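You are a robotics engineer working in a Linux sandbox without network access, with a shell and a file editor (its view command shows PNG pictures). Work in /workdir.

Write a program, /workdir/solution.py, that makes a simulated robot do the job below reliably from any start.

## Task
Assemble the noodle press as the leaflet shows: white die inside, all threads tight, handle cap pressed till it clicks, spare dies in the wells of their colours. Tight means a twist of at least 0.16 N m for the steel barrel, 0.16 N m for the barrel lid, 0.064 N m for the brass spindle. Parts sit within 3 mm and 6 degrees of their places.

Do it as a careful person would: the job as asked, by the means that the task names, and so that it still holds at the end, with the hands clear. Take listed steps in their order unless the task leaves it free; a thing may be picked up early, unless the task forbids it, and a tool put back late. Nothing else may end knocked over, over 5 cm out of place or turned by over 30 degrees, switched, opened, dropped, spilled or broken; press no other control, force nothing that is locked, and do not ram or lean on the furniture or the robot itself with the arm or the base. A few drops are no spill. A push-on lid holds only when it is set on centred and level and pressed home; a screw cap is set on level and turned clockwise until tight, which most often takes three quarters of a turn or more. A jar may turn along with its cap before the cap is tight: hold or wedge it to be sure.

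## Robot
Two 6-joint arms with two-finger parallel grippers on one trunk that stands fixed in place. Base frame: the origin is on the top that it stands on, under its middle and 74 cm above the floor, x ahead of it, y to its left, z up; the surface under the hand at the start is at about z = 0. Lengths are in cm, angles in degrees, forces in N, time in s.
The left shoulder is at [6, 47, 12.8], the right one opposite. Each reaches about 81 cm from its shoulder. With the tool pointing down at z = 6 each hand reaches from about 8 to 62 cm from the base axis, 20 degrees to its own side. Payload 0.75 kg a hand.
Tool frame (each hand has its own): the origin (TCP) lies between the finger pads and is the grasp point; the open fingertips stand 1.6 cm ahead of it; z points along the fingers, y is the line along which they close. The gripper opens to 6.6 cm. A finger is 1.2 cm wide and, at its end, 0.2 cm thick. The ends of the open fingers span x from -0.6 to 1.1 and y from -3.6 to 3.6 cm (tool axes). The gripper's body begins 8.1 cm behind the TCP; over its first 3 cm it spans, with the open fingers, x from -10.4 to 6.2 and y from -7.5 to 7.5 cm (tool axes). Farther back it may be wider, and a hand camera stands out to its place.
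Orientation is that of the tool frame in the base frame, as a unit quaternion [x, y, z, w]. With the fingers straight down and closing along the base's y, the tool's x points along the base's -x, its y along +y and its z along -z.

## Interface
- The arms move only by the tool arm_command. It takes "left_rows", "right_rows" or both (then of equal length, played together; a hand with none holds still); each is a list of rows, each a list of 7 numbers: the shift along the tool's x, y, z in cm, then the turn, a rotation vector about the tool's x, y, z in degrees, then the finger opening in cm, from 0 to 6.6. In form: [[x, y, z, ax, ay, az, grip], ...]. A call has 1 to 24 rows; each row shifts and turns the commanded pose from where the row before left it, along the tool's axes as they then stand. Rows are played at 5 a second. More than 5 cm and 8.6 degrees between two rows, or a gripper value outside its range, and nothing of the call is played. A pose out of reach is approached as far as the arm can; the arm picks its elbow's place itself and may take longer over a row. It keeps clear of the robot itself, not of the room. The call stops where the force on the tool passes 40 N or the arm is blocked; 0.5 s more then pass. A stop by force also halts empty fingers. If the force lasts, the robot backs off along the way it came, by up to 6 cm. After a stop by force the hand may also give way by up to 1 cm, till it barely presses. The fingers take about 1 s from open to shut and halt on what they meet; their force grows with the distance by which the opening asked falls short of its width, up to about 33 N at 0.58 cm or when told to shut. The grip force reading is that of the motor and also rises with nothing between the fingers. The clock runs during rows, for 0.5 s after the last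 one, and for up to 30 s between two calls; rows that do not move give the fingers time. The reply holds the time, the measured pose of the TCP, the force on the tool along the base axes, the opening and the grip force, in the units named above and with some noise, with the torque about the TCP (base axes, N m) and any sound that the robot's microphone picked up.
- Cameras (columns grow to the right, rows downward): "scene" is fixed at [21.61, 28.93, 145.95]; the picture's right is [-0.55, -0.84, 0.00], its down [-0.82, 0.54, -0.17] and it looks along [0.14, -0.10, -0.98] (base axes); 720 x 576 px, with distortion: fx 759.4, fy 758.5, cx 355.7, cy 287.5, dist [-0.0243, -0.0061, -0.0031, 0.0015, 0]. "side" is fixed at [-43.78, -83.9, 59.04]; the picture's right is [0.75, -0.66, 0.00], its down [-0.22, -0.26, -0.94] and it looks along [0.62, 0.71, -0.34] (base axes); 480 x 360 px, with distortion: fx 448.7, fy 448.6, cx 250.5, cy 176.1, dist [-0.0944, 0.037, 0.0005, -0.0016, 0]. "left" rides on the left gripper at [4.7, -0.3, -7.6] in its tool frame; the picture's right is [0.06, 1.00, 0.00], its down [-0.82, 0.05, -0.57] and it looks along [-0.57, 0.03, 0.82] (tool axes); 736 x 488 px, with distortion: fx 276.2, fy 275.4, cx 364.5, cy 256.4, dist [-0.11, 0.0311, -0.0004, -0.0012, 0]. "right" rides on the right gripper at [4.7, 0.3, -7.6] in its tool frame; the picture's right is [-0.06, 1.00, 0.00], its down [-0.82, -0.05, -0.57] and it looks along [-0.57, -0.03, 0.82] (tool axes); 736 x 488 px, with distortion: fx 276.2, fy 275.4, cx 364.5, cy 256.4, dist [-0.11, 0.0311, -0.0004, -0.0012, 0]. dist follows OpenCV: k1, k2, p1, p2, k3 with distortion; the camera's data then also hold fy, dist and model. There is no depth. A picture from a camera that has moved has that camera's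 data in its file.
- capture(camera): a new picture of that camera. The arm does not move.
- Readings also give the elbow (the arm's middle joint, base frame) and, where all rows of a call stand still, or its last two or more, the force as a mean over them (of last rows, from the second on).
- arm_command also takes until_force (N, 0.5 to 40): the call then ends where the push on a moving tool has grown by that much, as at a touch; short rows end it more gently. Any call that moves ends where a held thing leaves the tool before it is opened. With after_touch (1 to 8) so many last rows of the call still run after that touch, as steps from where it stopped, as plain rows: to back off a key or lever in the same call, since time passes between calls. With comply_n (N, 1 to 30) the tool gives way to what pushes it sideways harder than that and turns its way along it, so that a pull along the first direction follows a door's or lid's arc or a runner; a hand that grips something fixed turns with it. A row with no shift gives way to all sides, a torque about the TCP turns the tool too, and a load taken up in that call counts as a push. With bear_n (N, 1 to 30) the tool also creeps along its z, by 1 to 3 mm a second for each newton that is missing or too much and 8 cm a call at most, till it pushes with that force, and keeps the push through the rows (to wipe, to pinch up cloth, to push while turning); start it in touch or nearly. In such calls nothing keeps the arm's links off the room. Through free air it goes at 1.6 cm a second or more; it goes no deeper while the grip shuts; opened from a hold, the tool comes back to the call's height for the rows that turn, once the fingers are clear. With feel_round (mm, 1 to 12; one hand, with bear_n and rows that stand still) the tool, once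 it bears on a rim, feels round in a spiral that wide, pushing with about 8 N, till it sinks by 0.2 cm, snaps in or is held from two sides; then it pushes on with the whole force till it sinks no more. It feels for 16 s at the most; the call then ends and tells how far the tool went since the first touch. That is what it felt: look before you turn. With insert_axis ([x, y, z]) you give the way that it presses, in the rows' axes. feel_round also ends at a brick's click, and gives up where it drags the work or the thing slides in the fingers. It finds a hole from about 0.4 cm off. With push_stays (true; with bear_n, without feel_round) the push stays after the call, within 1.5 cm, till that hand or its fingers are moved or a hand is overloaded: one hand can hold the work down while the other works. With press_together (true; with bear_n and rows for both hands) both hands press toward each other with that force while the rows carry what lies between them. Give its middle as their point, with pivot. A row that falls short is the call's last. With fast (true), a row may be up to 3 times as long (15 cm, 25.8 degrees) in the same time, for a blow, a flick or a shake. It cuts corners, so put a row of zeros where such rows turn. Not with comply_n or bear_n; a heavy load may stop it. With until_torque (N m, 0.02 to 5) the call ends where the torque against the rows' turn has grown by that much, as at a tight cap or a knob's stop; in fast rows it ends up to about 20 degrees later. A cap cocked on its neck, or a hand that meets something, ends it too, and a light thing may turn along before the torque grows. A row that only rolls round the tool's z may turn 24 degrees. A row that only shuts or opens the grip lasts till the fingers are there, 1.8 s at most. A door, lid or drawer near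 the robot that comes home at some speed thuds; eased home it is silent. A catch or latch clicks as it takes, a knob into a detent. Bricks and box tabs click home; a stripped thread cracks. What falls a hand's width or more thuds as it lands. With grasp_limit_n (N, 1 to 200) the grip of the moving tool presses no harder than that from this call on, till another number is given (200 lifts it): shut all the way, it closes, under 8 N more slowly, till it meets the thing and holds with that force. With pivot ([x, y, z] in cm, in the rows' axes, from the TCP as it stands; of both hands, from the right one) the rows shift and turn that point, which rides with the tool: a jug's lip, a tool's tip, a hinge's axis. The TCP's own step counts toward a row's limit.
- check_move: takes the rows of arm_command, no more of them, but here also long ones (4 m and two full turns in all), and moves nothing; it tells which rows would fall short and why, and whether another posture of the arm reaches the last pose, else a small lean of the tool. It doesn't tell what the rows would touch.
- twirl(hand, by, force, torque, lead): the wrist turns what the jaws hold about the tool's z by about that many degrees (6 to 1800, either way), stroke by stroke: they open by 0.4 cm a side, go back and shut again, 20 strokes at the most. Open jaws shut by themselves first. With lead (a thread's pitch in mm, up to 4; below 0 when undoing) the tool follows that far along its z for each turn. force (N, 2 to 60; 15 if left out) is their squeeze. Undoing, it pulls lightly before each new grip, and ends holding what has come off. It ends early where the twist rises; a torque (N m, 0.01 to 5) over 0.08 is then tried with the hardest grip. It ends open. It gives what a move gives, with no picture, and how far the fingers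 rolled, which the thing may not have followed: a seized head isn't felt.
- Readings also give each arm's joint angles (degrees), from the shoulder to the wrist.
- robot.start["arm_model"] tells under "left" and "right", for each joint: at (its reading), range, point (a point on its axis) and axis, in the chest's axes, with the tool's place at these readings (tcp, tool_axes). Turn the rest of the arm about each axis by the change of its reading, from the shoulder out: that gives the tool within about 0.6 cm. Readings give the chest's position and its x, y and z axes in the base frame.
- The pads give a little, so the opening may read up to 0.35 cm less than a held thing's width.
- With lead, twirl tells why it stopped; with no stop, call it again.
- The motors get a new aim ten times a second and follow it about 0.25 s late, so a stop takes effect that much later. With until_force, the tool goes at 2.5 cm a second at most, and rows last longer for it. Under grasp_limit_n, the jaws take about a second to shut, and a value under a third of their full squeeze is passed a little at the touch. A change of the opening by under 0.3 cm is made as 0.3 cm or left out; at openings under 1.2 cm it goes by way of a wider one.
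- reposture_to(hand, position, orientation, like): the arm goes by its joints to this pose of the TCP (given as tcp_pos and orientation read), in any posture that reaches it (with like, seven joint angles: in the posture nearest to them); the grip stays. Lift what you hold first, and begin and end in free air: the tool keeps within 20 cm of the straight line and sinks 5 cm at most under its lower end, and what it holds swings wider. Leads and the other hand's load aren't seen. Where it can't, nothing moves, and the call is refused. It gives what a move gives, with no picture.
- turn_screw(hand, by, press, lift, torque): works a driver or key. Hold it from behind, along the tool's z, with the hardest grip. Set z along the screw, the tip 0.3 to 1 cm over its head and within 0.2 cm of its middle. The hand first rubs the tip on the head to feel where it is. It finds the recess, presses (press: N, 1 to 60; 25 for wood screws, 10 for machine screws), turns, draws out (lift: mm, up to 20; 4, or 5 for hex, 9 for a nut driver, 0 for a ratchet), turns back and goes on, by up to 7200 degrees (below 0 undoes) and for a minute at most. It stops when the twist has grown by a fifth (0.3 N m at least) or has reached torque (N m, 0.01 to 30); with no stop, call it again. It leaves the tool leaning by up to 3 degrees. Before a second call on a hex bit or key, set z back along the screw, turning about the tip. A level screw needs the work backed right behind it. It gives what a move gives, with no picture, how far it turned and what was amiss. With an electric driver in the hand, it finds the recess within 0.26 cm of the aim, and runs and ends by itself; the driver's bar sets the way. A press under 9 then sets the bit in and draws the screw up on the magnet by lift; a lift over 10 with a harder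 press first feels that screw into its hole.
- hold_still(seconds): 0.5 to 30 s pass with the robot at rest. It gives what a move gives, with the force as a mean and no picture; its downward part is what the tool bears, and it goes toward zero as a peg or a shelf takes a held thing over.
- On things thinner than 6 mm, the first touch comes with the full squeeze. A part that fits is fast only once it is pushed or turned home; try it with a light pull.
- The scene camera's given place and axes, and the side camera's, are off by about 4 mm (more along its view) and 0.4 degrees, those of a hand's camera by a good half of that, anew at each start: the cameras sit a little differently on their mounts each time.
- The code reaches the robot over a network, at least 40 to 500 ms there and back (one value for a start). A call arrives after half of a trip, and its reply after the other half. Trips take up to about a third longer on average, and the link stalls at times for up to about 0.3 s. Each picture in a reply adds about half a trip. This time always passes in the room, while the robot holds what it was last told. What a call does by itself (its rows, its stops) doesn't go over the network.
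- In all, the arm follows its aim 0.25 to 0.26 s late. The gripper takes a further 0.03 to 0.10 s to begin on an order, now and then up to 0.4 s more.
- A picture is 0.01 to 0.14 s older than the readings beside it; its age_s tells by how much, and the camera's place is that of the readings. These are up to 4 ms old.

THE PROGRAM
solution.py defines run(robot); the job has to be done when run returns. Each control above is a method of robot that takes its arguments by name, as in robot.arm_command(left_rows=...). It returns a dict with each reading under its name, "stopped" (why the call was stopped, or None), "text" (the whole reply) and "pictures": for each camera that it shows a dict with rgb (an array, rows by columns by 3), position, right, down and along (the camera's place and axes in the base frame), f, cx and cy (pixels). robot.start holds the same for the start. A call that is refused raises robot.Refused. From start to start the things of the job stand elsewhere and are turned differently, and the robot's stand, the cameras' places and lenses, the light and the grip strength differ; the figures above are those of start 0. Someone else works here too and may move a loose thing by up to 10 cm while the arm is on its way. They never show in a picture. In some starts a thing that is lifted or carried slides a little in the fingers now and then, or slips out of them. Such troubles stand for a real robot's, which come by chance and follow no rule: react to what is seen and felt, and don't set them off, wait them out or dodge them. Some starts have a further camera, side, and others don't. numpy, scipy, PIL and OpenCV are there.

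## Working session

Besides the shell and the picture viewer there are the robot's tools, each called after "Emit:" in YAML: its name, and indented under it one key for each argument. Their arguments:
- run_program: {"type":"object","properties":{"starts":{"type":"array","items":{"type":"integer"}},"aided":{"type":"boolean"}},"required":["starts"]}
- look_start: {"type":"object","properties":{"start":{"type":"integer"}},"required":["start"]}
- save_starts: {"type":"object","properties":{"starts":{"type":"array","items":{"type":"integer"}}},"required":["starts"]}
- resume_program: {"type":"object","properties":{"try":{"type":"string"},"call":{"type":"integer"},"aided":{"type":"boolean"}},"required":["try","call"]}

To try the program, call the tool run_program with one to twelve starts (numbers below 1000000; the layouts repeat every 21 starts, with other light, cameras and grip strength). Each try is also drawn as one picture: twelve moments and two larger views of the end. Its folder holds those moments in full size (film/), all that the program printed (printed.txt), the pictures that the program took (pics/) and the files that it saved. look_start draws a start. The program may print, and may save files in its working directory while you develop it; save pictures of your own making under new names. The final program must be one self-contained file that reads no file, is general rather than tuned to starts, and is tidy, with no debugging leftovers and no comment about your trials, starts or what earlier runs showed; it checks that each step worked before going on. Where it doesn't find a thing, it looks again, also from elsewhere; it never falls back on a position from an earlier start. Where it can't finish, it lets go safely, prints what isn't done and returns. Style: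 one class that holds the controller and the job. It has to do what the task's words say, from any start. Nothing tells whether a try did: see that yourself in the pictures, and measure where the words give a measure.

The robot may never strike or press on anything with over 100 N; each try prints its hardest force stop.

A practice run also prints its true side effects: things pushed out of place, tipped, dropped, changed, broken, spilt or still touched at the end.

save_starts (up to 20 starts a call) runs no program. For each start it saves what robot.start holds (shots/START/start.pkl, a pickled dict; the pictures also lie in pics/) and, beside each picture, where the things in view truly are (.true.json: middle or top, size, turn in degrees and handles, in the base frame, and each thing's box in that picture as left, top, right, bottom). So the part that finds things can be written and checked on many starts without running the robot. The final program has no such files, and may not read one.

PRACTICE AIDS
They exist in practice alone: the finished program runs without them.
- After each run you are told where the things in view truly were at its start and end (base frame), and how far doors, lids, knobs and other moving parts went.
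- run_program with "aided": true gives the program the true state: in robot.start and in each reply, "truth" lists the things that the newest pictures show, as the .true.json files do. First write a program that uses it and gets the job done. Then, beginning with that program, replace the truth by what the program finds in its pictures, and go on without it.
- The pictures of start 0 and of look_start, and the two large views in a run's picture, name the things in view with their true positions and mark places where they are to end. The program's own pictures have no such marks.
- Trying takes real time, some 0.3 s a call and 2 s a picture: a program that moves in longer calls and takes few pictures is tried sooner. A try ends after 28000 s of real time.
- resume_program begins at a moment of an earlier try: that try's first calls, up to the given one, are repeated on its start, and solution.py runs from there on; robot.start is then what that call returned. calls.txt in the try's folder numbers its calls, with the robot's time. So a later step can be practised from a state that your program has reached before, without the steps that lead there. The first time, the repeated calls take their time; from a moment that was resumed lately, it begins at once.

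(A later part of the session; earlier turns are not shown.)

```bash
cd /workdir && cat src/h_job.py src/i_run.py
```

```text
    # ------------------------------------------------------------ planning

    def seat(self, part):
        """The pose that a part has in the finished press."""
        if part is self.foot or part.done:
            return part.T
        return self.seat(part.carrier) @ part.place

    @staticmethod
    def efforts(arm, part, T, above=0.0, final=False):
        """How awkward a part at T is for an arm: for each grip, and each turn that leaves the part as it was."""
        poses = T[..., None, :, :] @ symmetries(part.kind)
        costs = np.full((len(GRIPS[part.kind]), *poses.shape[:-2]), np.inf)
        for cost, grip in zip(costs, GRIPS[part.kind]):
            tried = (poses[..., 2, :3] @ grip.T[:3, 2] < -0.2) & (grip.firm or not final)
            tools = poses[tried] @ grip.T
            cost[tried] = strain(arm, tools) + strain(arm, shift(z=above) @ tools) + (tilt(tools @ DOWN) / 60) ** 2 + grip.cost / 2
            if final and part.kind in THREADS:
                cost[tried] += strain(arm, poses[tried] @ rz(-40) @ grip.T) / 4
        return costs

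    def offers(self, arm, part, T, above=0.0, also=(), final=False):
        """For each grip on a part at T, the least cost at which the hand keeps clear, and the pose of the part for it.

        After tries that failed, the costs are shuffled a little so that another grip gets its turn.
        """
        poses, costs = T @ symmetries(part.kind), self.efforts(arm, part, T, above, final)
        obstacles = [*self.obstacles(arm, part, other_arm=False), *also]
        for cost, grip in zip(costs, GRIPS[part.kind]):
            tried, room = cost < 4.5, np.full(len(cost), -1.0)
            if tried.any():
                tools = poses[tried] @ grip.T
                q = inverse(arm, np.vstack([tools, tools @ shift(z=-3)]))
                room[tried] = self.clearance(arm, q, grip.opening, obstacles).reshape(2, -1).min(0)
            cost += np.where(room > 0.03, 0.6 * np.maximum(1 - room / 0.6, 0) ** 2, np.inf)
        costs += 0.3 * part.tries * np.random.default_rng(part.tries).random(costs.shape)
        return costs.min(1), poses[costs.argmin(1)]

    def placings(self, part, also=()):
        """For each arm that may mount a part, its offers at the part's place.  The left arm builds the press itself."""
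        goal = shift(z=part.rest) @ self.seat(part)
        return [(arm, *self.offers(arm, part, goal, part.depth + 0.4, also, final=True))
                for arm in (self.arms if part.tint in WELLS else [self.left])]

    def direct(self, part):
        """The cheapest way to carry a part to its place in one grip."""
        best = Record(cost=np.inf)
        for arm, places, ends in self.placings(part):
            picks, starts = self.offers(arm, part, part.T)
            k = (picks + places).argmin()
            if picks[k] + places[k] < best.cost:
                best = Record(cost=picks[k] + places[k], arm=arm, grip=GRIPS[part.kind][k], start=starts[k], goal=ends[k])
        return best

    def free_spots(self, part, also):
        """Poses in which a part lies on a level with room round it, well apart, and what speaks against each."""
        grid = block((4, -34, 0), (58, 50, 0), 0.5).reshape(109, 169, 3)
        inside = -np.max(np.abs(apply(inv(self.board.T), grid)[..., :2]) - [17, 37], -1)
        grid[..., 2] = np.where(inside > 0, 1.2, 0)
        others = [t for t in self.obstacles(self.left, part, self.board, other_arm=False) if t is not TABLE]
        room = np.min([3 * np.abs(inside), *(gaps([*others, *also], grid + [0, 0, z], 6) for z in (0.5, 3))], 0)
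        cells = np.argwhere(np.ones((27, 47))) * 3 + 14
        spots, found = grid[tuple(cells.T)], []
        for R in lies(part.kind):
            T = resting(thing(part.kind, R @ shift(z=-middle(part.kind))), 0)
            rim = apply(T, corners(part))[:, :2] / 0.5
            covered = cells[:, None] + np.unique(np.vstack([share * rim for share in np.linspace(0, 1, 9)]).round(), axis=0)
            spare = room[tuple(np.clip(covered, 0, [108, 168]).astype(int).T)].min(0)
            costs, chosen = 0.8 * np.maximum(1 - spare / 5, 0) ** 2 + norm(spots - part.T[:3, 3]) / 300, []
            for k in np.argsort(costs):
                if spare[k] > 1.2 and all(norm(spots[k] - spots[chosen]) > 4.4):
                    chosen.append(k)
            found += [(shift(*spots[k]) @ T, costs[k]) for k in chosen]
        return found

    def relay(self, part, also=()):
        """The cheapest way to set a part down where it can be carried to its place in one grip."""
        best = Record(cost=np.inf)
        ways = [(T, tipping, 0.6 + drawback) for (T, drawback), tipping in product(self.free_spots(part, also), tippings(part))]
        if not ways:
            return best
        lying, tipped, extra = (np.array(column) for column in zip(*ways))
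        picks = [(arm, *self.offers(arm, part, part.T)) for arm in self.arms]
        for second, place, _ in self.placings(part, also):
            onward = (self.efforts(second, part, lying).min(2) + place[:, None]).min(0)
            for first, pick, starts in [offer for offer in picks if np.isfinite(offer[1]).any()]:
                least = 0.4 * (self.efforts(first, part, lying @ tipped, 1).min(2) + pick[:, None]).min(0) + onward + extra
                for tried, n in enumerate(np.argsort(least)[:60]):
                    if least[n] + 0.03 * tried >= best.cost:
                        break
                    drops, ends = self.offers(first, part, lying[n] @ tipped[n], 1)
                    k = (pick + drops).argmin()
                    cost = 0.4 * (pick[k] + drops[k]) + (self.offers(second, part, lying[n], 0, also)[0] + place).min() + extra[n]
                    if cost < best.cost:
                        best = Record(cost=cost, arm=first, grip=GRIPS[part.kind][k], start=starts[k], goal=ends[k], lie=lying[n])
        return best

    # ------------------------------------------------------------ handling

    def refit(self, part, T, views, spread):
        """Fits a part, from the pose T on, to the views."""
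        there = posed(part, T)
        return fit([there], views, shift(*centre(there)), spread, self.rest_of(part), (7, 4, 2.5, 1.5, 1, 0.7))

    def move(self, arm, T, **options):
        stop = self.slide(arm, T, **options)
        if stop:
            raise Failure('the %s arm was %s' % (arm.side, stop))

    def close_on(self, arm, part, grip):
        """Goes in from the pose in front of a grip and shuts the fingers on the part; tells where it then sits in the hand."""
        tool = part.T @ grip.T
        self.move(arm, eased(arm, tool @ shift(z=-2)))
        self.settle(arm, eased(arm, tool @ shift(z=-2)), 0.1)
        for allowed in (0.25, 0.3, 0.4, 0.6):
            self.move(arm, tool, pace=0.6, free=False)
            if norm((tool - self.tool(arm))[:3, 3]) < allowed:
                break
        else:
            raise Failure('the fingers do not get round the %s' % part.name)
        self.set_grip(arm, 0)
        error = step_of(inv(tool) @ self.tool(arm))
        self.note('grip', part.name, arm.width - grip.width, error)
        if not -0.45 < arm.width - grip.width < 0.35:
            self.slide(arm, self.tool(arm), free=False)
            raise Failure('the fingers did not close on the %s' % part.name)
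        return inv(grip.T @ nudge(error * [1, 0, 1, 0, 1, 1]))

    def take(self, plan, part):
        """Looks at a part from close by, grasps it and lifts it."""
        arm, grip = plan.arm, plan.grip
        self.use(arm)
        part.T, arm.grip = plan.start, grip.opening
        self.travel(arm, eased(arm, part.T @ grip.T @ shift(z=-5)))
        found = self.refit(part, part.T, [self.look(arm)], (0.5, 0.5, 0.1, 2, 2, 5))
        self.note('take', part.name, arm.side, 'lean', tilt(part.T @ grip.T @ DOWN), found.score, found.count, found.step)
        if found.score < max(0.4, 0.7 * part.score):
            raise Failure('the %s is not where it was' % part.name)
        part.T = arm.source = found.motion @ part.T
        arm.hold, arm.held = self.close_on(arm, part, grip), part
        self.move(arm, eased(arm, shift(z=3) @ self.tool(arm)))

    def sight_load(self, arm, view):
        """Corrects where the load sits, as it may slide or swing between the fingers; tells whether it was made out."""
        part, tool = arm.held, self.tool(arm)
        part.T = tool @ arm.hold
        slight = [(0, 0, 0), (0.35, 0, 0), (-0.35, 0, 0), (0, 0.35, 0), (0, -0.35, 0), (0, 0, 8), (0, 0, -8)]
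        fits, hiders = [], [p for p in self.parts if p.done and gaps([p], centre(part)[None]) < 3]
        for starts in (slight, product((-0.7, 0, 0.7), (-0.6, 0, 0.6, 1.2), range(-30, 31, 10))):
            if not fits or max(f.score for f in fits) < 0.5:
                fits += [fit([part], [view], tool @ shift(z=1), np.array([0.2, 0.05, 0.15, 1, 4, 1.5]) * (1 + abs(pitch) / 15), hiders,
                             (4, 2.5, 1.5, 1, 0.7, 0.6), (x, 0, z, 0, pitch, 0)) for x, z, pitch in starts]
        found = max(fits, key=lambda f: f.score - 0.1 * norm(f.step[:3]) - 0.005 * norm(f.step[3:]))
        self.note('load', found.score, found.count, found.step, len(fits), arm.width)
        if found.score > 0.36:
            part.T = found.motion @ part.T
            arm.hold = inv(tool) @ part.T
        return found.score > 0.36

    def sight_carrier(self, part, views):
        """Corrects the place of the foot or bridge under a part, with all that it carries; tells by how much.

        It can only slide and turn, so what is off in height and tilt is corrected in the views.
        """
        group, seat = [part.carrier, *(p for p in self.parts if p.done and p.carrier is part.carrier)], self.seat(part)
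        found = fit(group, views, seat, [0.25, 0.25, 0.15, 0.3, 0.3, 1], self.rest_of(*group))
        self.note('carrier', part.carrier.name, found.score, found.count, found.step)
        if found.score < 0.45 or found.count < 60:
            return np.eye(4)
        motion = seat @ nudge(found.step * [1, 1, 0, 0, 0, 1]) @ inv(seat)
        for t in group:
            t.T = motion @ t.T
        for view in views:
            view.T = motion @ inv(found.motion) @ view.T
        return motion

    def hover(self, arm, goal, height, final=False):
        """Brings the load that high over its goal, and corrects by sight; tells where the goal then is."""
        self.travel(arm, eased(arm, shift(z=height + 0.8) @ goal @ inv(arm.hold)))
        view = self.look(arm)
        made_out = self.sight_load(arm, view)
        if final:
            goal = self.sight_carrier(arm.held, [view]) @ goal
        tool = shift(z=height) @ goal @ inv(arm.hold)
        if final and not made_out or not np.isfinite(strain(arm, tool)):
            raise Failure('the %s has slid in the fingers' % arm.held.name)
        self.move(arm, tool, pace=0.5)
        self.settle(arm, tool)
        self.note('over', step_of(inv(goal) @ arm.held.T), 'lean', tilt(tool @ DOWN))
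        return goal

    def sink(self, arm, goal, deepest=-0.7):
        """Lowers the load toward its goal till it rests on something; tells how much higher it stays."""
        aimed = height = arm.held.T[2, 3] - goal[2, 3]
        held_up = 0
        while held_up < 2 and (held_up or aimed > deepest):
            aimed, before = aimed if held_up else max(aimed - 0.3, deepest), height
            self.move(arm, shift(z=aimed) @ goal @ inv(arm.hold), pace=0.2, free=False)
            height = arm.held.T[2, 3] - goal[2, 3]
            self.note('sink', aimed, step_of(inv(goal) @ arm.held.T), arm.force)
            held_up = held_up + 1 if height > max(aimed + 0.35, before - 0.12) else 0
            if held_up and height < 0.2:
                break
        return height

    def wiggle(self, arm, goal, height):
        """Rubs the load round on what it rests on, lightly, so that it may find its way in."""
        shares = np.sin(np.linspace(0, np.pi, 40))
        poses = [shift(z=height - 0.4) @ goal @ shift(*apply(rz(28 * k), [0.22 * share, 0, 0]))
                 @ rz(8 * share * np.sin(k / 3) * (arm.held.kind == 'handle')) for k, share in enumerate(shares)]
        if self.follow(arm, inverse(arm, np.array(poses) @ inv(arm.hold)), pace=0.12, free=False):
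            raise Failure('the %s arm was stopped' % arm.side)

    def set_in(self, arm, goal):
        """Lowers the load into its place; where it doesn't go in, lifts it and tries again, then a little aside."""
        part = arm.held
        deepest = 0 if part.kind == 'piston' else -0.7
        for aside in [(0, 0), (0, 0), (0.14, 0), (-0.14, 0), (0, 0.14), (0, -0.14)]:
            goal = self.hover(arm, goal, part.depth + 0.4, final=True)
            height = self.sink(arm, shift(*aside) @ goal, deepest)
            if height > 0.3 and part.kind not in ('pillar', 'spindle'):
                self.wiggle(arm, goal, height)
                height = self.sink(arm, goal, deepest)
            self.note('in', height)
            if height <= 0.3 and self.sight_load(arm, self.look(arm)):
                error = step_of(inv(goal) @ part.T)
                self.note('seated', error)
                if norm(error[:2]) < 0.45 and error[2] < 0.35 and norm(error[3:5]) < 8:
                    return
            self.move(arm, eased(arm, shift(z=goal[2, 3] + part.depth + 1 - part.T[2, 3]) @ self.tool(arm)), free=False)
        raise Failure('the %s does not go into its place' % part.name)

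    def let_go(self, arm, width):
        self.move(arm, self.tool(arm), free=False)
        arm.held = None
        self.set_grip(arm, width)
        self.move(arm, eased(arm, self.tool(arm) @ shift(z=-4.5)))

    def put_down(self, arm, goal):
        self.hover(arm, goal, 0.5)
        self.sink(arm, goal)
        self.let_go(arm, min(arm.width + 1.6, OPEN))

    def shift_over(self, plan, part):
        """Carries a part to a place from which it is easier to mount."""
        self.note('relay', plan.cost, plan.arm.side, plan.goal[:3, 3])
        self.take(plan, part)
        self.put_down(plan.arm, plan.goal)
        part.T = shift(*(part.T - plan.goal)[:2, 3]) @ plan.lie

    # ------------------------------------------------------------ threads

    def swing(self, arm, part, tools, width, most_strain, least_bend):
        """For each of the tool poses, how far it can be turned clockwise about an upright part's axis."""
        poses = about(part.T[:3, 3], rz(-np.arange(0, 310, 10)))[None] @ tools[:, None]
        q = inverse(arm, poses)
        good = (strain(arm, poses) < most_strain) & (bend(arm, poses) > least_bend)
        good[:, 1:] &= np.abs(np.diff(q, axis=1)).max(2) < 30
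        good = np.cumprod(good, 1) > 0
        if good.any():
            good[good] = self.clearance(arm, q[good], width, self.obstacles(arm, part)) > 0
        return 10 * (np.cumprod(good, 1).sum(1) - 1)

    def stroke(self, arm, part):
        """Turns a part that the fingers hold as far as the arm can, or till it is tight.

        Tells the angle and whether the part is tight.
        """
        (lead, _, torque), start = THREADS[part.kind], self.tool(arm)
        span = self.swing(arm, part, start[None], arm.width, 2, min(22, arm.q[2] - 1))[0]
        self.note('stroke', span, 'lean', tilt(start @ DOWN), arm.q)

        def turn_to(goal, **options):
            angles = np.linspace(angle, goal, int(abs(goal - angle) / 3) + 2)
            poses = np.array([shift(z=-0.2 - lead * a / 360) @ about(part.T[:3, 3], rz(-a)) @ start for a in angles])
            stop = self.follow(arm, inverse(arm, poses), pace=1.5, free=False, **options)
            if stop and 'torque' not in stop:
                raise Failure('the %s arm was %s' % (arm.side, stop))
            turned = goal + wrap(heading(start[:, 1]) - heading(self.tool(arm)[:, 1]) - goal, 360)
            self.note('tw', goal, turned, 'z', self.tool(arm)[2, 3], arm.torque, arm.width)
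            return turned if stop else goal, bool(stop)

        angle, careful, tight = 0, 0, False
        while angle < span and not tight:
            if careful:
                angle, careful = turn_to(angle + (1.5 if arm.torque[2] > 0.6 * torque else 2.5))[0], careful - 1
            else:
                angle, stopped = turn_to(min(angle + 85, span), until_torque=0.1)
                careful = 3 * stopped
            if arm.torque[2] > 0.1:
                careful = 3
            tight = arm.torque[2] >= torque
        part.T = shift(z=-lead * angle / 360) @ part.T
        return angle, tight

    def screw(self, arm, part):
        """Turns a part that has been set on its thread, stroke by stroke, till it is tight."""
        choice, tight = TWISTS[part.kind], False
        while not tight:
            if part.turned > 360 * THREADS[part.kind][1] + 700:
                raise Failure('the %s does not get tight' % part.name)
            if not arm.held:
                seat = self.seat(part)
                poses = shift(z=max(part.T[2, 3] - seat[2, 3], 0)) @ seat @ symmetries(part.kind)
                tools = np.vstack([poses @ grip.T for grip in choice])
                k = (self.swing(arm, part, tools, choice[0].opening, 0.6, 26) - 2 * tilt(tools @ DOWN)).argmax()
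                part.T, arm.grip = poses[k % len(poses)], choice[0].opening
                self.travel(arm, eased(arm, tools[k] @ shift(z=-4.5)))
                self.close_on(arm, part, choice[k // len(poses)])
            arm.held = None
            angle, tight = self.stroke(arm, part)
            part.turned += max(angle, 10)
            self.let_go(arm, choice[0].opening)
        self.note('tight', part.turned)

    # ------------------------------------------------------------ handle and cap

    def align_handle(self, handle, spindle):
        """Turns the handle's place so that it fits the spindle's hexagon, is easy to reach and lies near the bridge's line."""
        views = self.inspect(self.left, apply(spindle.T, [0, 0, 4.4]), 3)
        level = shift(*spindle.T[:3, 3]) @ rz(heading(spindle.carrier.T[:, 0]))
        fits = {a: fit([thing('hexagon', level @ rz(a))], views, level @ shift(z=4.4), [0.1, 0.1, 0.1, 0.3, 0.3, 3],
                       blurs=(1.5, 1, 0.7, 0.6)) for a in range(-30, 30, 6)}
        best = max(fits, key=lambda a: fits[a].score)
        self.note('hex', np.array([f.score for f in fits.values()]), best, fits[best].step)

        def cost(turn):
            handle.place = shift(*handle.place[:3, 3]) @ rz(turn)
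            return self.placings(handle)[0][1].min() + (turn / 70) ** 2
        cost(min(best + fits[best].step[5] + np.array([-60, 0, 60]), key=cost))

    def press_home(self, arm, cap):
        """Bears on the cap with the shut fingertips, ever harder, till it clicks.

        The press stands loose on its pillars, so the joints are led on to keep the tips right over its axis.
        """
        top = shift(*apply(self.seat(cap), [0, 0, 1.5 + cap.rest]))
        tools = np.array([top @ rz(a) @ rx(lean) @ DOWN @ shift(-0.3, 0, -TIPS)
                          for a in range(0, 360, 15) for lean in leans(40, 5)])
        tool = tools[(strain(arm, shift(z=1.5) @ tools) + (tilt(tools @ DOWN) / 30) ** 2).argmin()]
        self.travel(arm, eased(arm, shift(z=3) @ tool))
        self.set_grip(arm, 0)
        self.move(arm, shift(z=0.7) @ tool)
        self.settle(arm, shift(z=0.7) @ tool)
        self.move(arm, shift(z=-0.2) @ tool, pace=0.3, free=False)
        aim, stop = inverse(arm.nominal, arm.aim), None
        for _ in range(24):
            q, height = arm.q + arm.offset, (self.tool(arm) - tool)[2, 3]
            self.note('press', step_of(inv(top) @ self.tool(arm) @ inv(tool) @ top), arm.force, self.heard)
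            if self.heard or stop or arm.force[2] > 34 or height < -0.8:
                break
            lever = (apply(forward(arm, q + 0.1 * np.eye(6)), [0, 0, TIPS]) - apply(self.tool(arm), [0, 0, TIPS]))[:, 2] / 0.1
            aim += 0.8 * (inverse(arm, shift(z=height) @ tool) - q) - 2.2 * lever / STIFFNESS
            stop = self.send(arm, [forward(arm.nominal, aim)] * 2)
        self.move(arm, shift(z=height) @ tool, free=False)
        self.move(arm, eased(arm, shift(z=3) @ tool))
        self.set_grip(arm, 4)
        if not self.heard:
            raise Failure('the cap does not click')

    # ------------------------------------------------------------ the job

    def sits(self, part, views, higher=0.0):
        """Whether the views show a part in its place, or at most so much higher."""
        self.sight_carrier(part, views)
        fits = {z: self.refit(part, shift(z=z) @ self.seat(part), views, (0.3, 0.3, 0.3, 5, 5, 3)) for z in (0, higher / 2, higher)}
        z, found = max(fits.items(), key=lambda item: item[1].score)
        self.note('sits', part.name, found.score, found.count, z, found.step)
        rise, lean = z + found.step[2], norm(found.step[3:])
        if part.tint in WELLS and rise + 2.1 * np.radians(lean) > 0.18:
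            return False
        return found.score > 0.42 and found.count > 35 and norm(found.step[:2]) < 0.25 and -0.3 < rise < higher + 0.22 and lean < 4.5

    def check(self, arm, part, higher=0.0):
        """Looks whether a part is in its place; in doubt, from three more sides.

        If it is not, it gets the pose in which it lies askew on that place, or none.
        """
        if part.kind not in ('die', 'spindle') and self.sits(part, [self.look(arm)], higher):
            return True
        seat = self.seat(part)
        views = self.inspect(arm, centre(posed(part, seat)), 3)
        if self.sits(part, views, higher):
            return True
        starts = [shift(*apply(rz(way), [aside, 0, 0])) @ about(seat[:3, 3], rz(way) @ ry(lean) @ rz(-way)) @ shift(z=z) @ seat
                  for way, (aside, lean), z in product(range(0, 360, 60), ((0.2, -6), (0.7, -15), (0.1, 12), (0.8, 0)),
                                                       (0.2, part.rest + part.depth / 2, part.rest + part.depth))]
        fits = [self.refit(part, T, views, (0.4, 0.4, 0.4, 8, 8, 8)) for T in starts]
        k = np.argmax([found.score for found in fits])
        part.T = levelled(part.kind, fits[k].motion @ starts[k]) if fits[k].score > 0.52 else None
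        self.note('askew', part.name, fits[k].score, step_of(inv(seat) @ fits[k].motion @ starts[k]))
        return False

    def clear_the_way(self):
        """Moves the parts that the press would shut in while they can still be reached."""
        press = []
        for part in self.parts:
            if part.T is not None and not part.set_on and press:
                now, then = (min(self.offers(arm, part, part.T, 0, also)[0].min() for arm in self.arms) for also in ((), press))
                if then > now + 0.8:
                    plan = self.relay(part, press)
                    if np.isfinite(plan.cost):
                        self.at_hand = part
                        self.shift_over(plan, part)
            press.append(posed(part, self.seat(part)))

    def bring(self, part):
        """Sets a part onto its place, by way of another place if no grip serves both ends well; tells with which arm."""
        if part.kind == 'handle':
            self.align_handle(part, self.named('spindle'))
        plan = self.direct(part)
        self.note('direct', part.name, plan.cost)
        if plan.cost > 1.6:
            relay = self.relay(part)
            if relay.cost < plan.cost:
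                self.shift_over(relay, part)
                plan = self.direct(part)
        if not np.isfinite(plan.cost):
            raise Failure('there is no way to grasp the %s' % part.name)
        self.take(plan, part)
        self.heard = ''
        self.set_in(plan.arm, plan.goal)
        part.set_on, part.turned = True, 0
        if part.kind not in THREADS:
            self.let_go(plan.arm, plan.grip.opening)
        return plan.arm

    def mount(self, part):
        """Does one step of the leaflet, and checks it."""
        self.at_hand = part
        if part.T is None:
            self.find(part, centre(posed(part, self.seat(part))) if part.tries else None)
        arm = self.left if part.set_on else self.bring(part)
        self.use(arm)
        if part.kind in THREADS:
            self.screw(arm, part)
        if part.kind == 'cap' and not self.heard:
            if not self.check(arm, part, part.rest):
                raise Failure('the cap is not on the spindle')
            self.press_home(arm, part)
        if not self.check(arm, part):
            raise Failure('the %s does not sit in its place' % part.name)
        part.T, part.done = self.seat(part), True

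    def free_hands(self):
        """Puts back what a hand still holds, or else opens it and draws it back."""
        for arm in self.arms:
            if arm.held:
                self.set_grip(arm, 0)
            if arm.held and arm.width > 0.15 and not arm.held.set_on:
                try:
                    self.put_down(arm, arm.source)
                except Failure as trouble:
                    print('While putting back: %s.' % trouble)
            if arm.held or arm.grip < 0.1:
                arm.held = None
                self.set_grip(arm, min(arm.width + 1.4, OPEN))
            if not arm.parked:
                self.slide(arm, eased(arm, self.tool(arm) @ shift(z=-3)), free=False)

    def recover(self):
        """After a trouble, frees the hands and finds out where the part at hand is."""
        part = self.at_hand
        self.free_hands()
        last = None if part.T is None else centre(part)
        if part.set_on:
            part.set_on = self.check(self.left, part, part.rest) or part.turned > 300
        elif last is not None:
            self.find(part, last)
        part.tries += last is None or part.T is None or norm(centre(part) - last) < 1

    def work(self):
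        """Takes the steps in their order, and each one anew after a trouble."""
        troubles, in_trouble = 0, False
        while not all(part.done for part in self.parts):
            try:
                if in_trouble:
                    self.recover()
                in_trouble = False
                if not self.parts[0].set_on:
                    self.clear_the_way()
                self.mount(next(part for part in self.parts if not part.done))
            except Failure as trouble:
                troubles, in_trouble = troubles + 1, True
                print('Trouble: %s.' % trouble)
                self.note('TROUBLE', trouble)
                if troubles > 30 or self.at_hand.tries > 7:
                    raise

    def assemble(self):
        """Does the job, takes the hands clear, and tells what isn't done."""
        for stage in ((self.get_bearings, self.work), (self.free_hands,), (self.withdraw,)):
            try:
                for action in stage:
                    action()
            except (Failure, self.robot.Refused) as trouble:
                print('Giving up: %s.' % trouble)
        undone = [part.name for part in self.parts if not part.done]
        print('Not done: %s.' % ', '.join(undone) if undone else 'The press is assembled.')


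def run(robot):
    NoodlePress(robot).assemble()
```

```bash
cd /workdir && ls runs | tail -12 && cat src/g_control.py
```

```text
028_start5
028_start7
029_start11
029_start16
029_start17
029_start18
029_start20
029_start25
029_start26
029_start28
029_start40
029_start8


class Failure(Exception):
    """A step did not come out as it should."""


class NoodlePress:
    """The controller of both arms, and the job."""

    def __init__(self, robot):
        self.robot = robot
        self.left, self.right = self.arms = [self.make_arm(side) for side in ('left', 'right')]
        self.foot, self.board = thing('foot'), thing('board')
        self.parts = [thing(kind, None, tint, carrier=carrier, place=place, rest=rest, depth=depth,
                            set_on=False, turned=0, done=False, tries=0)
                      for kind, tint, carrier, place, rest, depth in STEPS]
        self.things = [self.foot, self.board, *self.parts, *(thing('holder', None, 'wood') for _ in range(3))]
        for part in self.parts:
            part.carrier = self.named(part.carrier)
        self.room, self.unseen, self.sights, self.heard, self.at_hand = [], [ANYTHING], [], '', self.parts[0]

    def named(self, name):
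        return next(t for t in self.things if t.name == name)

    def other(self, arm):
        return self.right if arm is self.left else self.left

    def rest_of(self, *but):
        return [t for t in self.things if t.T is not None and not any(t is b for b in but)]

    # ------------------------------------------------------------ readings

    def make_arm(self, side):
        start = self.robot.start
        model = start['arm_model'][side]
        joints = np.array([*(model['point'][k] for k in (1, 3, 5)), model['tcp']])
        arm = Record(side=side, shoulder=np.round(joints[0] + start['chest position'], 1),
                     lengths=norm(np.diff(joints, axis=0)), offset=np.zeros(6), remount=np.zeros(6),
                     grip=OPEN, held=None, hold=None, parked=False)
        arm.root = shift(*arm.shoulder)
        arm.nominal = Record(root=arm.root, lengths=arm.lengths)
        self.read(arm, start)
        self.relax(arm)
        arm.lens = make_view(start['pictures'][side])
        arm.mount = inv(arm.aim) @ arm.lens.T
        arm.base = fixture('base', lathe([(0, 0), (11, 0), (11, 2.5), (6.5, 4), (6.5, 16), (0, 16)],
                                         shift(*arm.shoulder[:2])))
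        return arm

    @staticmethod
    def read(arm, reply):
        T = shift(*reply[arm.side + '_tcp_pos'])
        T[:3, :3] = Rotation.from_quat(reply[arm.side + '_orientation']).as_matrix()
        arm.q, arm.width = inverse(arm.nominal, T), reply[arm.side + '_width']
        arm.force, arm.torque = np.array(reply[arm.side + '_force']), np.array(reply[arm.side + '_torque'])

    @staticmethod
    def tool(arm):
        """The true pose of an arm's tool."""
        return forward(arm, arm.q + arm.offset)

    def call(self, arm, control, **arguments):
        reply = getattr(self.robot, control)(**arguments)
        for each in self.arms:
            self.read(each, reply)
        self.heard += str(reply.get('heard') or '')
        if arm.held:
            arm.held.T = self.tool(arm) @ arm.hold
        return reply

    # ------------------------------------------------------------ moving

    def send(self, arm, aims, **options):
        """Plays commanded poses, one a row; tells why the arm stopped, if it did."""
        rows, T = [], arm.aim
        for aim in aims:
            step = step_of(inv(T) @ aim)
            count = int(max(norm(step[:3]) / 4.8, norm(step[3:]) / 8.3)) + 1
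            for A in [between(T, aim, (k + 1) / count) for k in range(count)]:
                row = step_of(inv(T) @ A).round(2)      # the robot takes two decimals
                rows.append([*map(float, row), float(arm.grip)])
                T = T @ nudge(row)
        for k in range(0, len(rows), 24):
            reply = self.call(arm, 'arm_command', **{arm.side + '_rows': rows[k:k + 24]}, **options)
            if reply['stopped']:
                self.relax(arm)
                return reply['stopped']
        arm.aim = T
        return None

    @staticmethod
    def relax(arm):
        """After a stop, the arm is aimed at where it stands."""
        arm.aim, arm.moves = forward(arm.nominal, arm.q), 0

    def follow(self, arm, path, pace=2.6, rest=1, free=True, **options):
        """Runs along true joint angles at pace cm a row, leading each joint by its sag and friction.

        In free air, what the joints miss at the end corrects the reckoning of where the arm is aimed.
        """
        steps = step_of(inv(forward(arm, path[:-1])) @ forward(arm, path[1:]))
        way = np.r_[0, np.cumsum(np.maximum(norm(steps[:, :3]), norm(steps[:, 3:]) / 2.8) + 1e-9)]
        count = int(way[-1] / pace) + 1
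        shares = np.ones(count) if count < 3 else np.r_[0.5, np.ones(count - 1), 0.5, 0.15]
        marks = way[-1] * np.cumsum(shares) / shares.sum()
        aims, last, play = [], arm.q, np.zeros(6)
        for q in np.stack([np.interp(marks, way, angles) for angles in path.T], 1) - arm.offset:
            play, last = np.clip(play + (q - last) / 0.1, -1, 1), q
            aims.append(forward(arm.nominal, q + trail(q, play)))
        stop = self.send(arm, aims + rest * aims[-1:] + [forward(arm.nominal, q + trail(q, 0))], **options)
        if free and not stop:
            arm.moves += 1
            miss = np.clip(q - arm.q, -1, 1) * np.abs(play)
            arm.aim = forward(arm.nominal, inverse(arm.nominal, arm.aim) - max(1 / (arm.moves + 1), 0.15) * miss)
            error = step_of(inv(forward(arm.nominal, q)) @ forward(arm.nominal, arm.q))
            if norm(error[:3]) > 1.5 or norm(error[3:]) > 2.2:
                self.note('RESYNC', error)
                arm.aim, arm.moves = forward(arm.nominal, arm.q + trail(arm.q, 0)), 0
        return stop

    def slide(self, arm, T, pace=1.0, **options):
        """Moves the tool straight to T."""
        if bend(arm, T) < LOWEST[2] - 3:
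            raise Failure('the %s arm does not reach so far' % arm.side)
        return self.follow(arm, straight_line(arm, self.tool(arm), T), pace, **options)

    def settle(self, arm, T, within=0.05, tries=6):
        """Brings the tool to T in free air, closely in all but height."""
        for _ in range(tries):
            now = self.tool(arm)
            miss = (T - now)[:3, 3]
            if norm(miss[:2]) < within and abs(miss[2]) < 0.4 and norm(step_of(inv(now) @ T)[3:]) < 0.7:
                return
            if self.slide(arm, shift(z=-miss[2]) @ T if abs(miss[2]) < 0.4 else T, rest=2):
                raise Failure('the arm was stopped')

    def set_grip(self, arm, width, **options):
        arm.grip = float(np.clip(width, 0, OPEN))
        self.send(arm, [arm.aim] * 2, **options)

    # ------------------------------------------------------------ keeping clear

    def obstacles(self, arm, *but, other_arm=True):
        other = self.other(arm)
        elbow, wrist, tool = links(other, other.q + other.offset)
        fore = lathe([(0, 0), (5, 0), (5, other.lengths[1]), (0, other.lengths[1])], wrist @ shift(z=-other.lengths[1]))
        hand = lathe([(0, -22), (11, -22), (11, -6), (5, 2), (0, 2)], tool)
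        return [TABLE, POST, *self.room, *self.unseen, arm.base, other.base,
                *other_arm * [fixture('other arm', fore, hand)], *self.rest_of(arm.held, *but)]

    @staticmethod
    def clearance(arm, q, width, obstacles, load=None):
        """For each set of true joint angles, the room round hand, forearm and the points of a load.

        The robot keeps the hand, where it reads it, off the arm's own base, so that counts as well.
        """
        elbow, wrist, tool = links(arm, q)
        balls = hand_balls(width)
        read = apply(forward(arm.nominal, q - arm.offset), balls[:, :3]) - [*arm.shoulder[:2], 0]
        off_base = np.maximum(norm(read[..., :2]) - 11.7, read[..., 2] - 8.5) - balls[:, 3]
        if load is not None:
            balls = np.vstack([balls, np.c_[load, np.zeros(len(load))]])
        fore = np.linspace(elbow[:, :3, 3], wrist[:, :3, 3], 6, axis=1)
        points = np.concatenate([apply(tool, balls[:, :3]), fore], 1)
        return np.hstack([gaps(obstacles, points, 7) - np.r_[balls[:, 3], np.full(6, 4.5)], off_base]).min(1)

    @staticmethod
    def raised(arm, T, height, reach, swerve):
        """T at that height, swung toward the middle, and drawn in till the wrist is within reach of the shoulder."""
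        T = about(arm.shoulder, rz(-swerve * np.sign(arm.shoulder[1]))) @ shift(z=max(height - T[2, 3], 0)) @ T
        way = T[:3, 3] - arm.lengths[2] * T[:3, 2] - arm.shoulder
        beyond = norm(way[:2]) - np.sqrt(max(reach ** 2 - way[2] ** 2, 400))
        return shift(*-max(beyond, 0) * unit(way[:2])) @ T

    def route(self, arm, goal):
        """The lowest way to goal that keeps clear, as true joint angles, or None."""
        if not np.isfinite(strain(arm, goal)):
            return None
        start, obstacles = self.tool(arm), self.obstacles(arm)
        load = apply(arm.hold, corners(arm.held)) if arm.held else None
        width = max(arm.width, arm.grip)
        ends = self.clearance(arm, inverse(arm, np.array([start, goal])), width, obstacles, load)
        best = -1, None
        for swerve, height, reach in [(0, 0, 60), *product((0, 20, -20), (6, 9, 12, 16, 20, 24, 28), (59.5, 52, 44))]:
            stops = inverse(arm, np.array([start, *(self.raised(arm, T, height, reach, swerve) for T in (start, goal)), goal]))
            if height and not np.isfinite(strain(arm, forward(arm, stops[1:3]))).all():
                continue
            path = np.vstack([joint_line(a, b) for a, b in zip(stops, stops[1:])])
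            tips = forward(arm, path)[:, :3, 3]
            need = np.minimum(1.8, np.minimum(*(room - 0.15 + 0.3 * norm(tips - end)
                                                for room, end in zip(ends, tips[[0, -1]]))))
            spare = (self.clearance(arm, path, width, obstacles, load) - need).min()
            if spare >= 0:
                return path
            if spare > best[0]:
                best = spare, path
        return best[1]

    def reach(self, arm, goal):
        """Moves the tool to goal if there is a clear way; tells whether there was one."""
        path = self.route(arm, goal)
        stop = path is not None and self.follow(arm, path)
        if stop:
            raise Failure('the %s arm was %s' % (arm.side, stop))
        return path is not None

    def travel(self, arm, goal):
        if not self.reach(arm, goal):
            raise Failure('there is no clear way for the %s arm' % arm.side)

    def park(self, arm):
        way = -np.sign(arm.shoulder[1]) * 14
        self.travel(arm, shift(*arm.shoulder[:2], 20) @ rz(way) @ shift(23) @ DOWN)
        arm.parked = True

    def withdraw(self):
        for arm in self.arms:
            if not arm.parked:
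                self.park(arm)

    def use(self, arm):
        if not self.other(arm).parked:
            self.park(self.other(arm))
        arm.parked = False

    # ------------------------------------------------------------ looking

    @staticmethod
    def camera(arm, q):
        """The true pose of a hand's camera at the read joint angles q."""
        return forward(arm, q + arm.offset) @ arm.mount @ nudge(arm.remount)

    def look(self, arm):
        """A view from a hand's camera, with the fingers masked."""
        view = make_view(self.robot.capture(camera=arm.side)['pictures'][arm.side])
        view.q = arm.q = inverse(arm.nominal, view.T @ inv(arm.mount))
        view.T, view.arm = self.camera(arm, view.q), arm
        view.free = finger_mask(posed(view, arm.mount @ nudge(arm.remount)), arm.width)
        return view

    def outlooks(self, arm, target, distances, leans=(0, 15, 30, 45)):
        """Tool poses in reach and in free air whose camera has target in the open part of its picture."""
        turns = np.array([rz(a) @ ry(lean) @ rz(b) @ DOWN for lean in leans
                          for a in range(0, 360, 30 if lean else 360) for b in range(0, 360, 30)])
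        poses = np.vstack([shift(*target) @ turns @ shift(*-apply(arm.mount, d * unit(np.array([0, -0.42, 1]))))
                           for d in distances])
        poses = poses[strain(arm, poses) < 0.8]
        if len(poses):
            poses = poses[self.clearance(arm, inverse(arm, poses), OPEN, self.obstacles(arm)) > 2]
        return poses

    def inspect(self, arm, point, count):
        """Views of a point from close by and from unlike sides."""
        self.use(arm)
        poses, views = self.outlooks(arm, point, (14, 17), (0, 15, 30)), []
        while len(poses) and len(views) < count:
            eyes = apply(poses, arm.mount[:3, 3])
            apart = np.min([np.full(len(eyes), 9), *(norm(eyes - view.T[:3, 3]) for view in views)], 0)
            k = (apart - norm(eyes - point) / 2 - 3 * strain(arm, poses) - tilt(poses @ DOWN) / 15
                 - norm(inverse(arm, poses) - arm.q) / 100).argmax()
            if self.reach(arm, poses[k]):
                views.append(self.look(arm))
            poses = np.delete(poses, k, 0)
        return views

    def find_foot_and_board(self):
        """In the scene, the foot is the largest blue patch, with its wells to one side; the board is the wood round it."""
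        view = make_view(self.robot.capture(camera='scene')['pictures']['scene'])
        grid = block((5, -50, 2), (75, 60, 2), CELL).reshape(351, 551, 3)
        red, green, blue = sample(view.image, pixels(view, grid)).transpose(2, 0, 1)
        is_blue = (blue > 1.3 * red + 4) & (blue > green)
        plate, wood = (largest_patch(mask) for mask in (is_blue, (red > 1.15 * green) & (green > 1.2 * blue)))
        wells = cv2.erode(np.uint8(plate & ~is_blue), np.ones((7, 7))) > 0
        if plate.sum() * CELL ** 2 < 220 or wood.sum() * CELL ** 2 < 1800 or not wells.any():
            return
        middle_of_plate = grid[plate].mean(0)
        foot = shift(*middle_of_plate[:2], 1.2) @ rz(heading(middle_of_plate - grid[wells].mean(0))) @ shift(2.9)
        place, size, yaw = cv2.minAreaRect(np.float32(grid[wood][:, :2]))
        board = shift(*place) @ rz(wrap(yaw + 90 * (size[0] > size[1]), 180))
        for t, T in ((self.foot, foot), (self.board, board)):
            t.T = fit([posed(t, T)], [view], T, [2, 2, 1e-3, 1e-3, 1e-3, 10], blurs=(6, 4, 2.5, 1.5, 1)).motion @ T

    def sight_foot(self, arm):
        """Looks at the foot and adds what that tells about the arm to the calibration."""
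        view = self.look(arm)
        if sum(s.arm is arm for s in self.sights) < 3:
            aim_view(view, [self.foot], 70)
        found = fit([self.foot], [view], view.T, [1.5, 1.5, 1.5, 4, 4, 4], blurs=(8, 5, 3, 2, 1.2, 0.8, 0.6))
        if found.score > 0.55 and found.count > 120:
            doubt = inv(found.information) + np.diag([0.03, 0.03, 0.03, 0.08, 0.08, 0.08]) ** 2
            self.sights.append(Record(arm=arm, view=view, q=view.q, weight=np.linalg.cholesky(inv(doubt)).T,
                                      seen=inv(view.T) @ found.motion @ self.foot.T))
            self.calibrate()

    def calibrate(self):
        """Fits the joints' offsets, the cameras' mounts, the arms' bases and the foot's place to the sights of it."""
        spread = np.r_[2, 2, 5, np.tile(np.ravel(DOUBTS), 2)]

        def misfit(x):
            values = x * spread
            self.foot.T = self.rough_foot @ shift(*values[:2]) @ rz(values[2])
            for arm, (offset, remount, root) in zip(self.arms, values[3:].reshape(2, 3, 6)):
                arm.offset, arm.remount, arm.root = offset, remount, arm.nominal.root @ nudge(root)
            steps = step_of(np.array([inv(self.camera(s.arm, s.q)) @ self.foot.T @ inv(s.seen) for s in self.sights]))
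            return np.r_[x, np.ravel([s.weight @ step for s, step in zip(self.sights, steps)])]
        self.fitted = least_squares(misfit, self.fitted, loss='soft_l1', f_scale=3, max_nfev=12).x
        misfit(self.fitted)

    def learn_arm(self, arm, wanted=9):
        """Looks at the foot from postures as unlike as they can be."""
        poses = self.outlooks(arm, apply(self.foot.T, [-3, 0, PLATE]), (21, 27))
        q = inverse(arm, poses) * [1.5, 1.5, 1, 1, 1, 0.4]
        distance = norm(q - q[strain(arm, poses).argmin()])
        chosen = [distance.argmin()]
        while len(chosen) < min(wanted + 4, len(poses)):
            chosen.append(distance.argmax())
            distance = np.minimum(distance, norm(q - q[chosen[-1]]))
        order, rest = chosen[:1], chosen[1:wanted]
        while rest:
            order.append(min(rest, key=lambda k: norm(q[k] - q[order[-1]])))
            rest.remove(order[-1])
        for k in order + chosen[wanted:]:
            if self.reach(arm, poses[k]):
                self.sight_foot(arm)
            if sum(s.arm is arm for s in self.sights) >= wanted:
                return
        if sum(s.arm is arm for s in self.sights) < 5:
            raise Failure('the %s camera does not make out the foot' % arm.side)

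    def survey(self, arm, points, views, distance=27, times=3, most=12):
        """Adds views from this hand till each of the points on its side has been seen so many times."""
        points = points[(points[:, 1] > self.foot.T[1, 3] - 5) == (arm is self.left)]
        if not len(points):
            return
        self.use(arm)
        targets = points[np.unique((points[:, :2] / 11).round(), axis=0, return_index=True)[1]]
        poses = np.vstack([self.outlooks(arm, target, [distance], (0, 20, 35))[::3] for target in targets])
        if not len(poses):
            return
        lens = posed(arm.lens, arm.mount)
        lens.free = finger_mask(lens, OPEN)
        seen = np.array([worth(posed(lens, T @ arm.mount), points) for T in poses])
        need = times - sum((worth(view, points) for view in views), np.zeros(len(points)))
        q, chosen = inverse(arm, poses) * [1.5, 1.5, 1, 0.7, 0.7, 0.5], []
        while len(chosen) < most:
            gain = seen @ np.maximum(need, 0)
            for k in chosen:
                gain *= np.minimum(norm(poses[:, :3, 3] - poses[k, :3, 3]) / 8, 1)
            if gain.max() < 0.03 * len(points):
                break
            chosen.append(gain.argmax())
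            need = need - seen[chosen[-1]]
        here = arm.q * [1.5, 1.5, 1, 0.7, 0.7, 0.5]
        while chosen:
            k = min(chosen, key=lambda k: norm(q[k] - here))
            chosen.remove(k)
            here = q[k]
            if self.reach(arm, poses[k]):
                views.append(self.look(arm))

    def ground(self, low, high):
        """Points all over the free table and board between two corners."""
        points = block((*low, 1.2), (*high, 1.2), 3.5)
        return points[gaps([POST, *self.room, self.left.base, self.right.base], points) > 1]

    def search(self, parts, views, low, high, fallen=False):
        """Finds the parts in the views, each where it fits best; one that isn't found has no pose.

        A part that has fallen may lie in any way and, in a small area, on top of other things as well.
        """
        for part in parts:
            part.T = None
        perched = fallen and max(high - low) < 30
        top = max(centre(t)[2] + middle(t.kind) for t in self.rest_of()) if perched else 3
        views = [without(view, [self.foot, self.board]) for view in views]
        volume = edge_volume(views, low - 3, high + 3, top + 6)
        free = gaps(self.room, volume.grid + [0, 0, 0.3], 1) > 0
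        off_board = gaps([posed(self.board, shift(z=-30) @ self.board.T @ np.diag([1, 1, 50, 1]))], volume.grid)
        explained = [self.foot, self.board]
        for part in parts:
            known = self.rest_of()
            for t in known:
                if not any(t is e for e in explained):
                    explain(volume, t)
                    explained.append(t)
            levels = [(0, free & (off_board > -2)), (1.2, off_board < 2)]
            if part.kind == 'holder':
                levels = [(0.2, off_board < 0), (1.2, off_board < 0)]
            if perched:
                reach = norm(corners(part) - [0, 0, middle(part.kind)]).max()
                levels += [(z, gaps(self.rest_of(self.board), volume.grid + [0, 0, z], reach) < reach)
                           for z in np.arange(1.6, top + LAYER, LAYER)]
            part.score = (0.42 if part.kind in ('pillar', 'spindle') else 0.5) + 0.06 * fallen
            for poses in candidates(volume, part.kind, stances(part.kind, heading(self.board.T[:, 0]), fallen), levels, 7):
                if has_tint(posed(part, poses[0]), best_views(views, centre(posed(part, poses[0]))), known):
                    for found in locate(part, poses, views, known):
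                        if found.score > part.score and self.lies_well(posed(part, found.T), known):
                            part.score, part.T = found.score, found.T
                if part.score > 0.68:
                    break

    def lies_well(self, part, known):
        """Whether a part at its pose rests on something, and is not sunk into anything."""
        if part.kind == 'holder':
            return tilt(part.T) < 8 and gaps([t for t in known if t is not self.board], centre(part) + [[0, 0, 0.9]]) > 0.8
        points = np.linspace(apply(part.T, corners(part)), centre(part), 4, endpoint=False).reshape(-1, 3)
        return -0.45 < gaps([TABLE, *known], points).min() < 0.55

    def get_bearings(self):
        """Calibrates both arms on the foot, and finds the board and all that lies about."""
        self.withdraw()
        for _ in range(3):
            if self.foot.T is None:
                self.find_foot_and_board()
        if self.foot.T is None:
            raise Failure('the foot and its board are not in view')
        self.rough_foot, self.fitted = self.foot.T, np.zeros(39)
        self.room, views = surroundings(self.board.T), []
        round_board = self.board.T[:2, 3] + np.outer([-1, 1], [24, 43])
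        for arm in self.arms:
            self.use(arm)
            self.learn_arm(arm)
            views += [s.view for s in self.sights if s.arm is arm]
            self.survey(arm, self.ground(*round_board), views)
        for view in views:
            view.T = self.camera(view.arm, view.q)
        T = shift(*(self.foot.T - self.rough_foot)[:2, 3]) @ self.board.T
        self.board.T = fit([posed(self.board, T)], views, T, [1, 1, 1e-3, 1e-3, 1e-3, 2], [self.foot],
                           (10, 6, 4, 2, 1)).motion @ T
        self.room = surroundings(self.board.T)
        self.search([t for kind in PLAINEST_FIRST for t in self.things if t.kind == kind], views, *round_board)
        missing = [part for part in self.parts if part.T is None]
        if missing:
            for arm in (self.right, self.left):
                self.survey(arm, self.ground(*WORK_AREA), views)
            self.search(missing, views, *WORK_AREA)
        self.unseen, self.sights = [], []

    def find(self, part, near=None):
        """Looks for a part: round a point, if one is given, and then everywhere, twice."""
        areas = [] if near is None else [np.clip([near[:2] - r, near[:2] + r], *WORK_AREA) for r in (5, 14)]
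        on_press = posed(part, shift(z=part.depth) @ self.seat(part))
        part.T, self.unseen = None, [ANYTHING, on_press]
        for (low, high), distance in zip([*areas, WORK_AREA, WORK_AREA], (20, 24, 27, 22)[-len(areas) - 2:]):
            views = []
            if ((low < centre(on_press)[:2]) & (centre(on_press)[:2] < high)).all():
                views = self.inspect(self.left, centre(on_press), 4)
            for arm in sorted(self.arms, key=lambda arm: arm.parked):
                self.survey(arm, self.ground(low, high), views, distance)
            for fallen in (False, True):
                self.search([part], views, low, high, fallen)
                self.note('find', part.name, len(views), part.score, part.T is not None and (centre(part), tilt(part.T)))
                if part.T is not None:
                    self.unseen = []
                    return
        part.tries += 3
        raise Failure('the %s is not to be found' % part.name)
```

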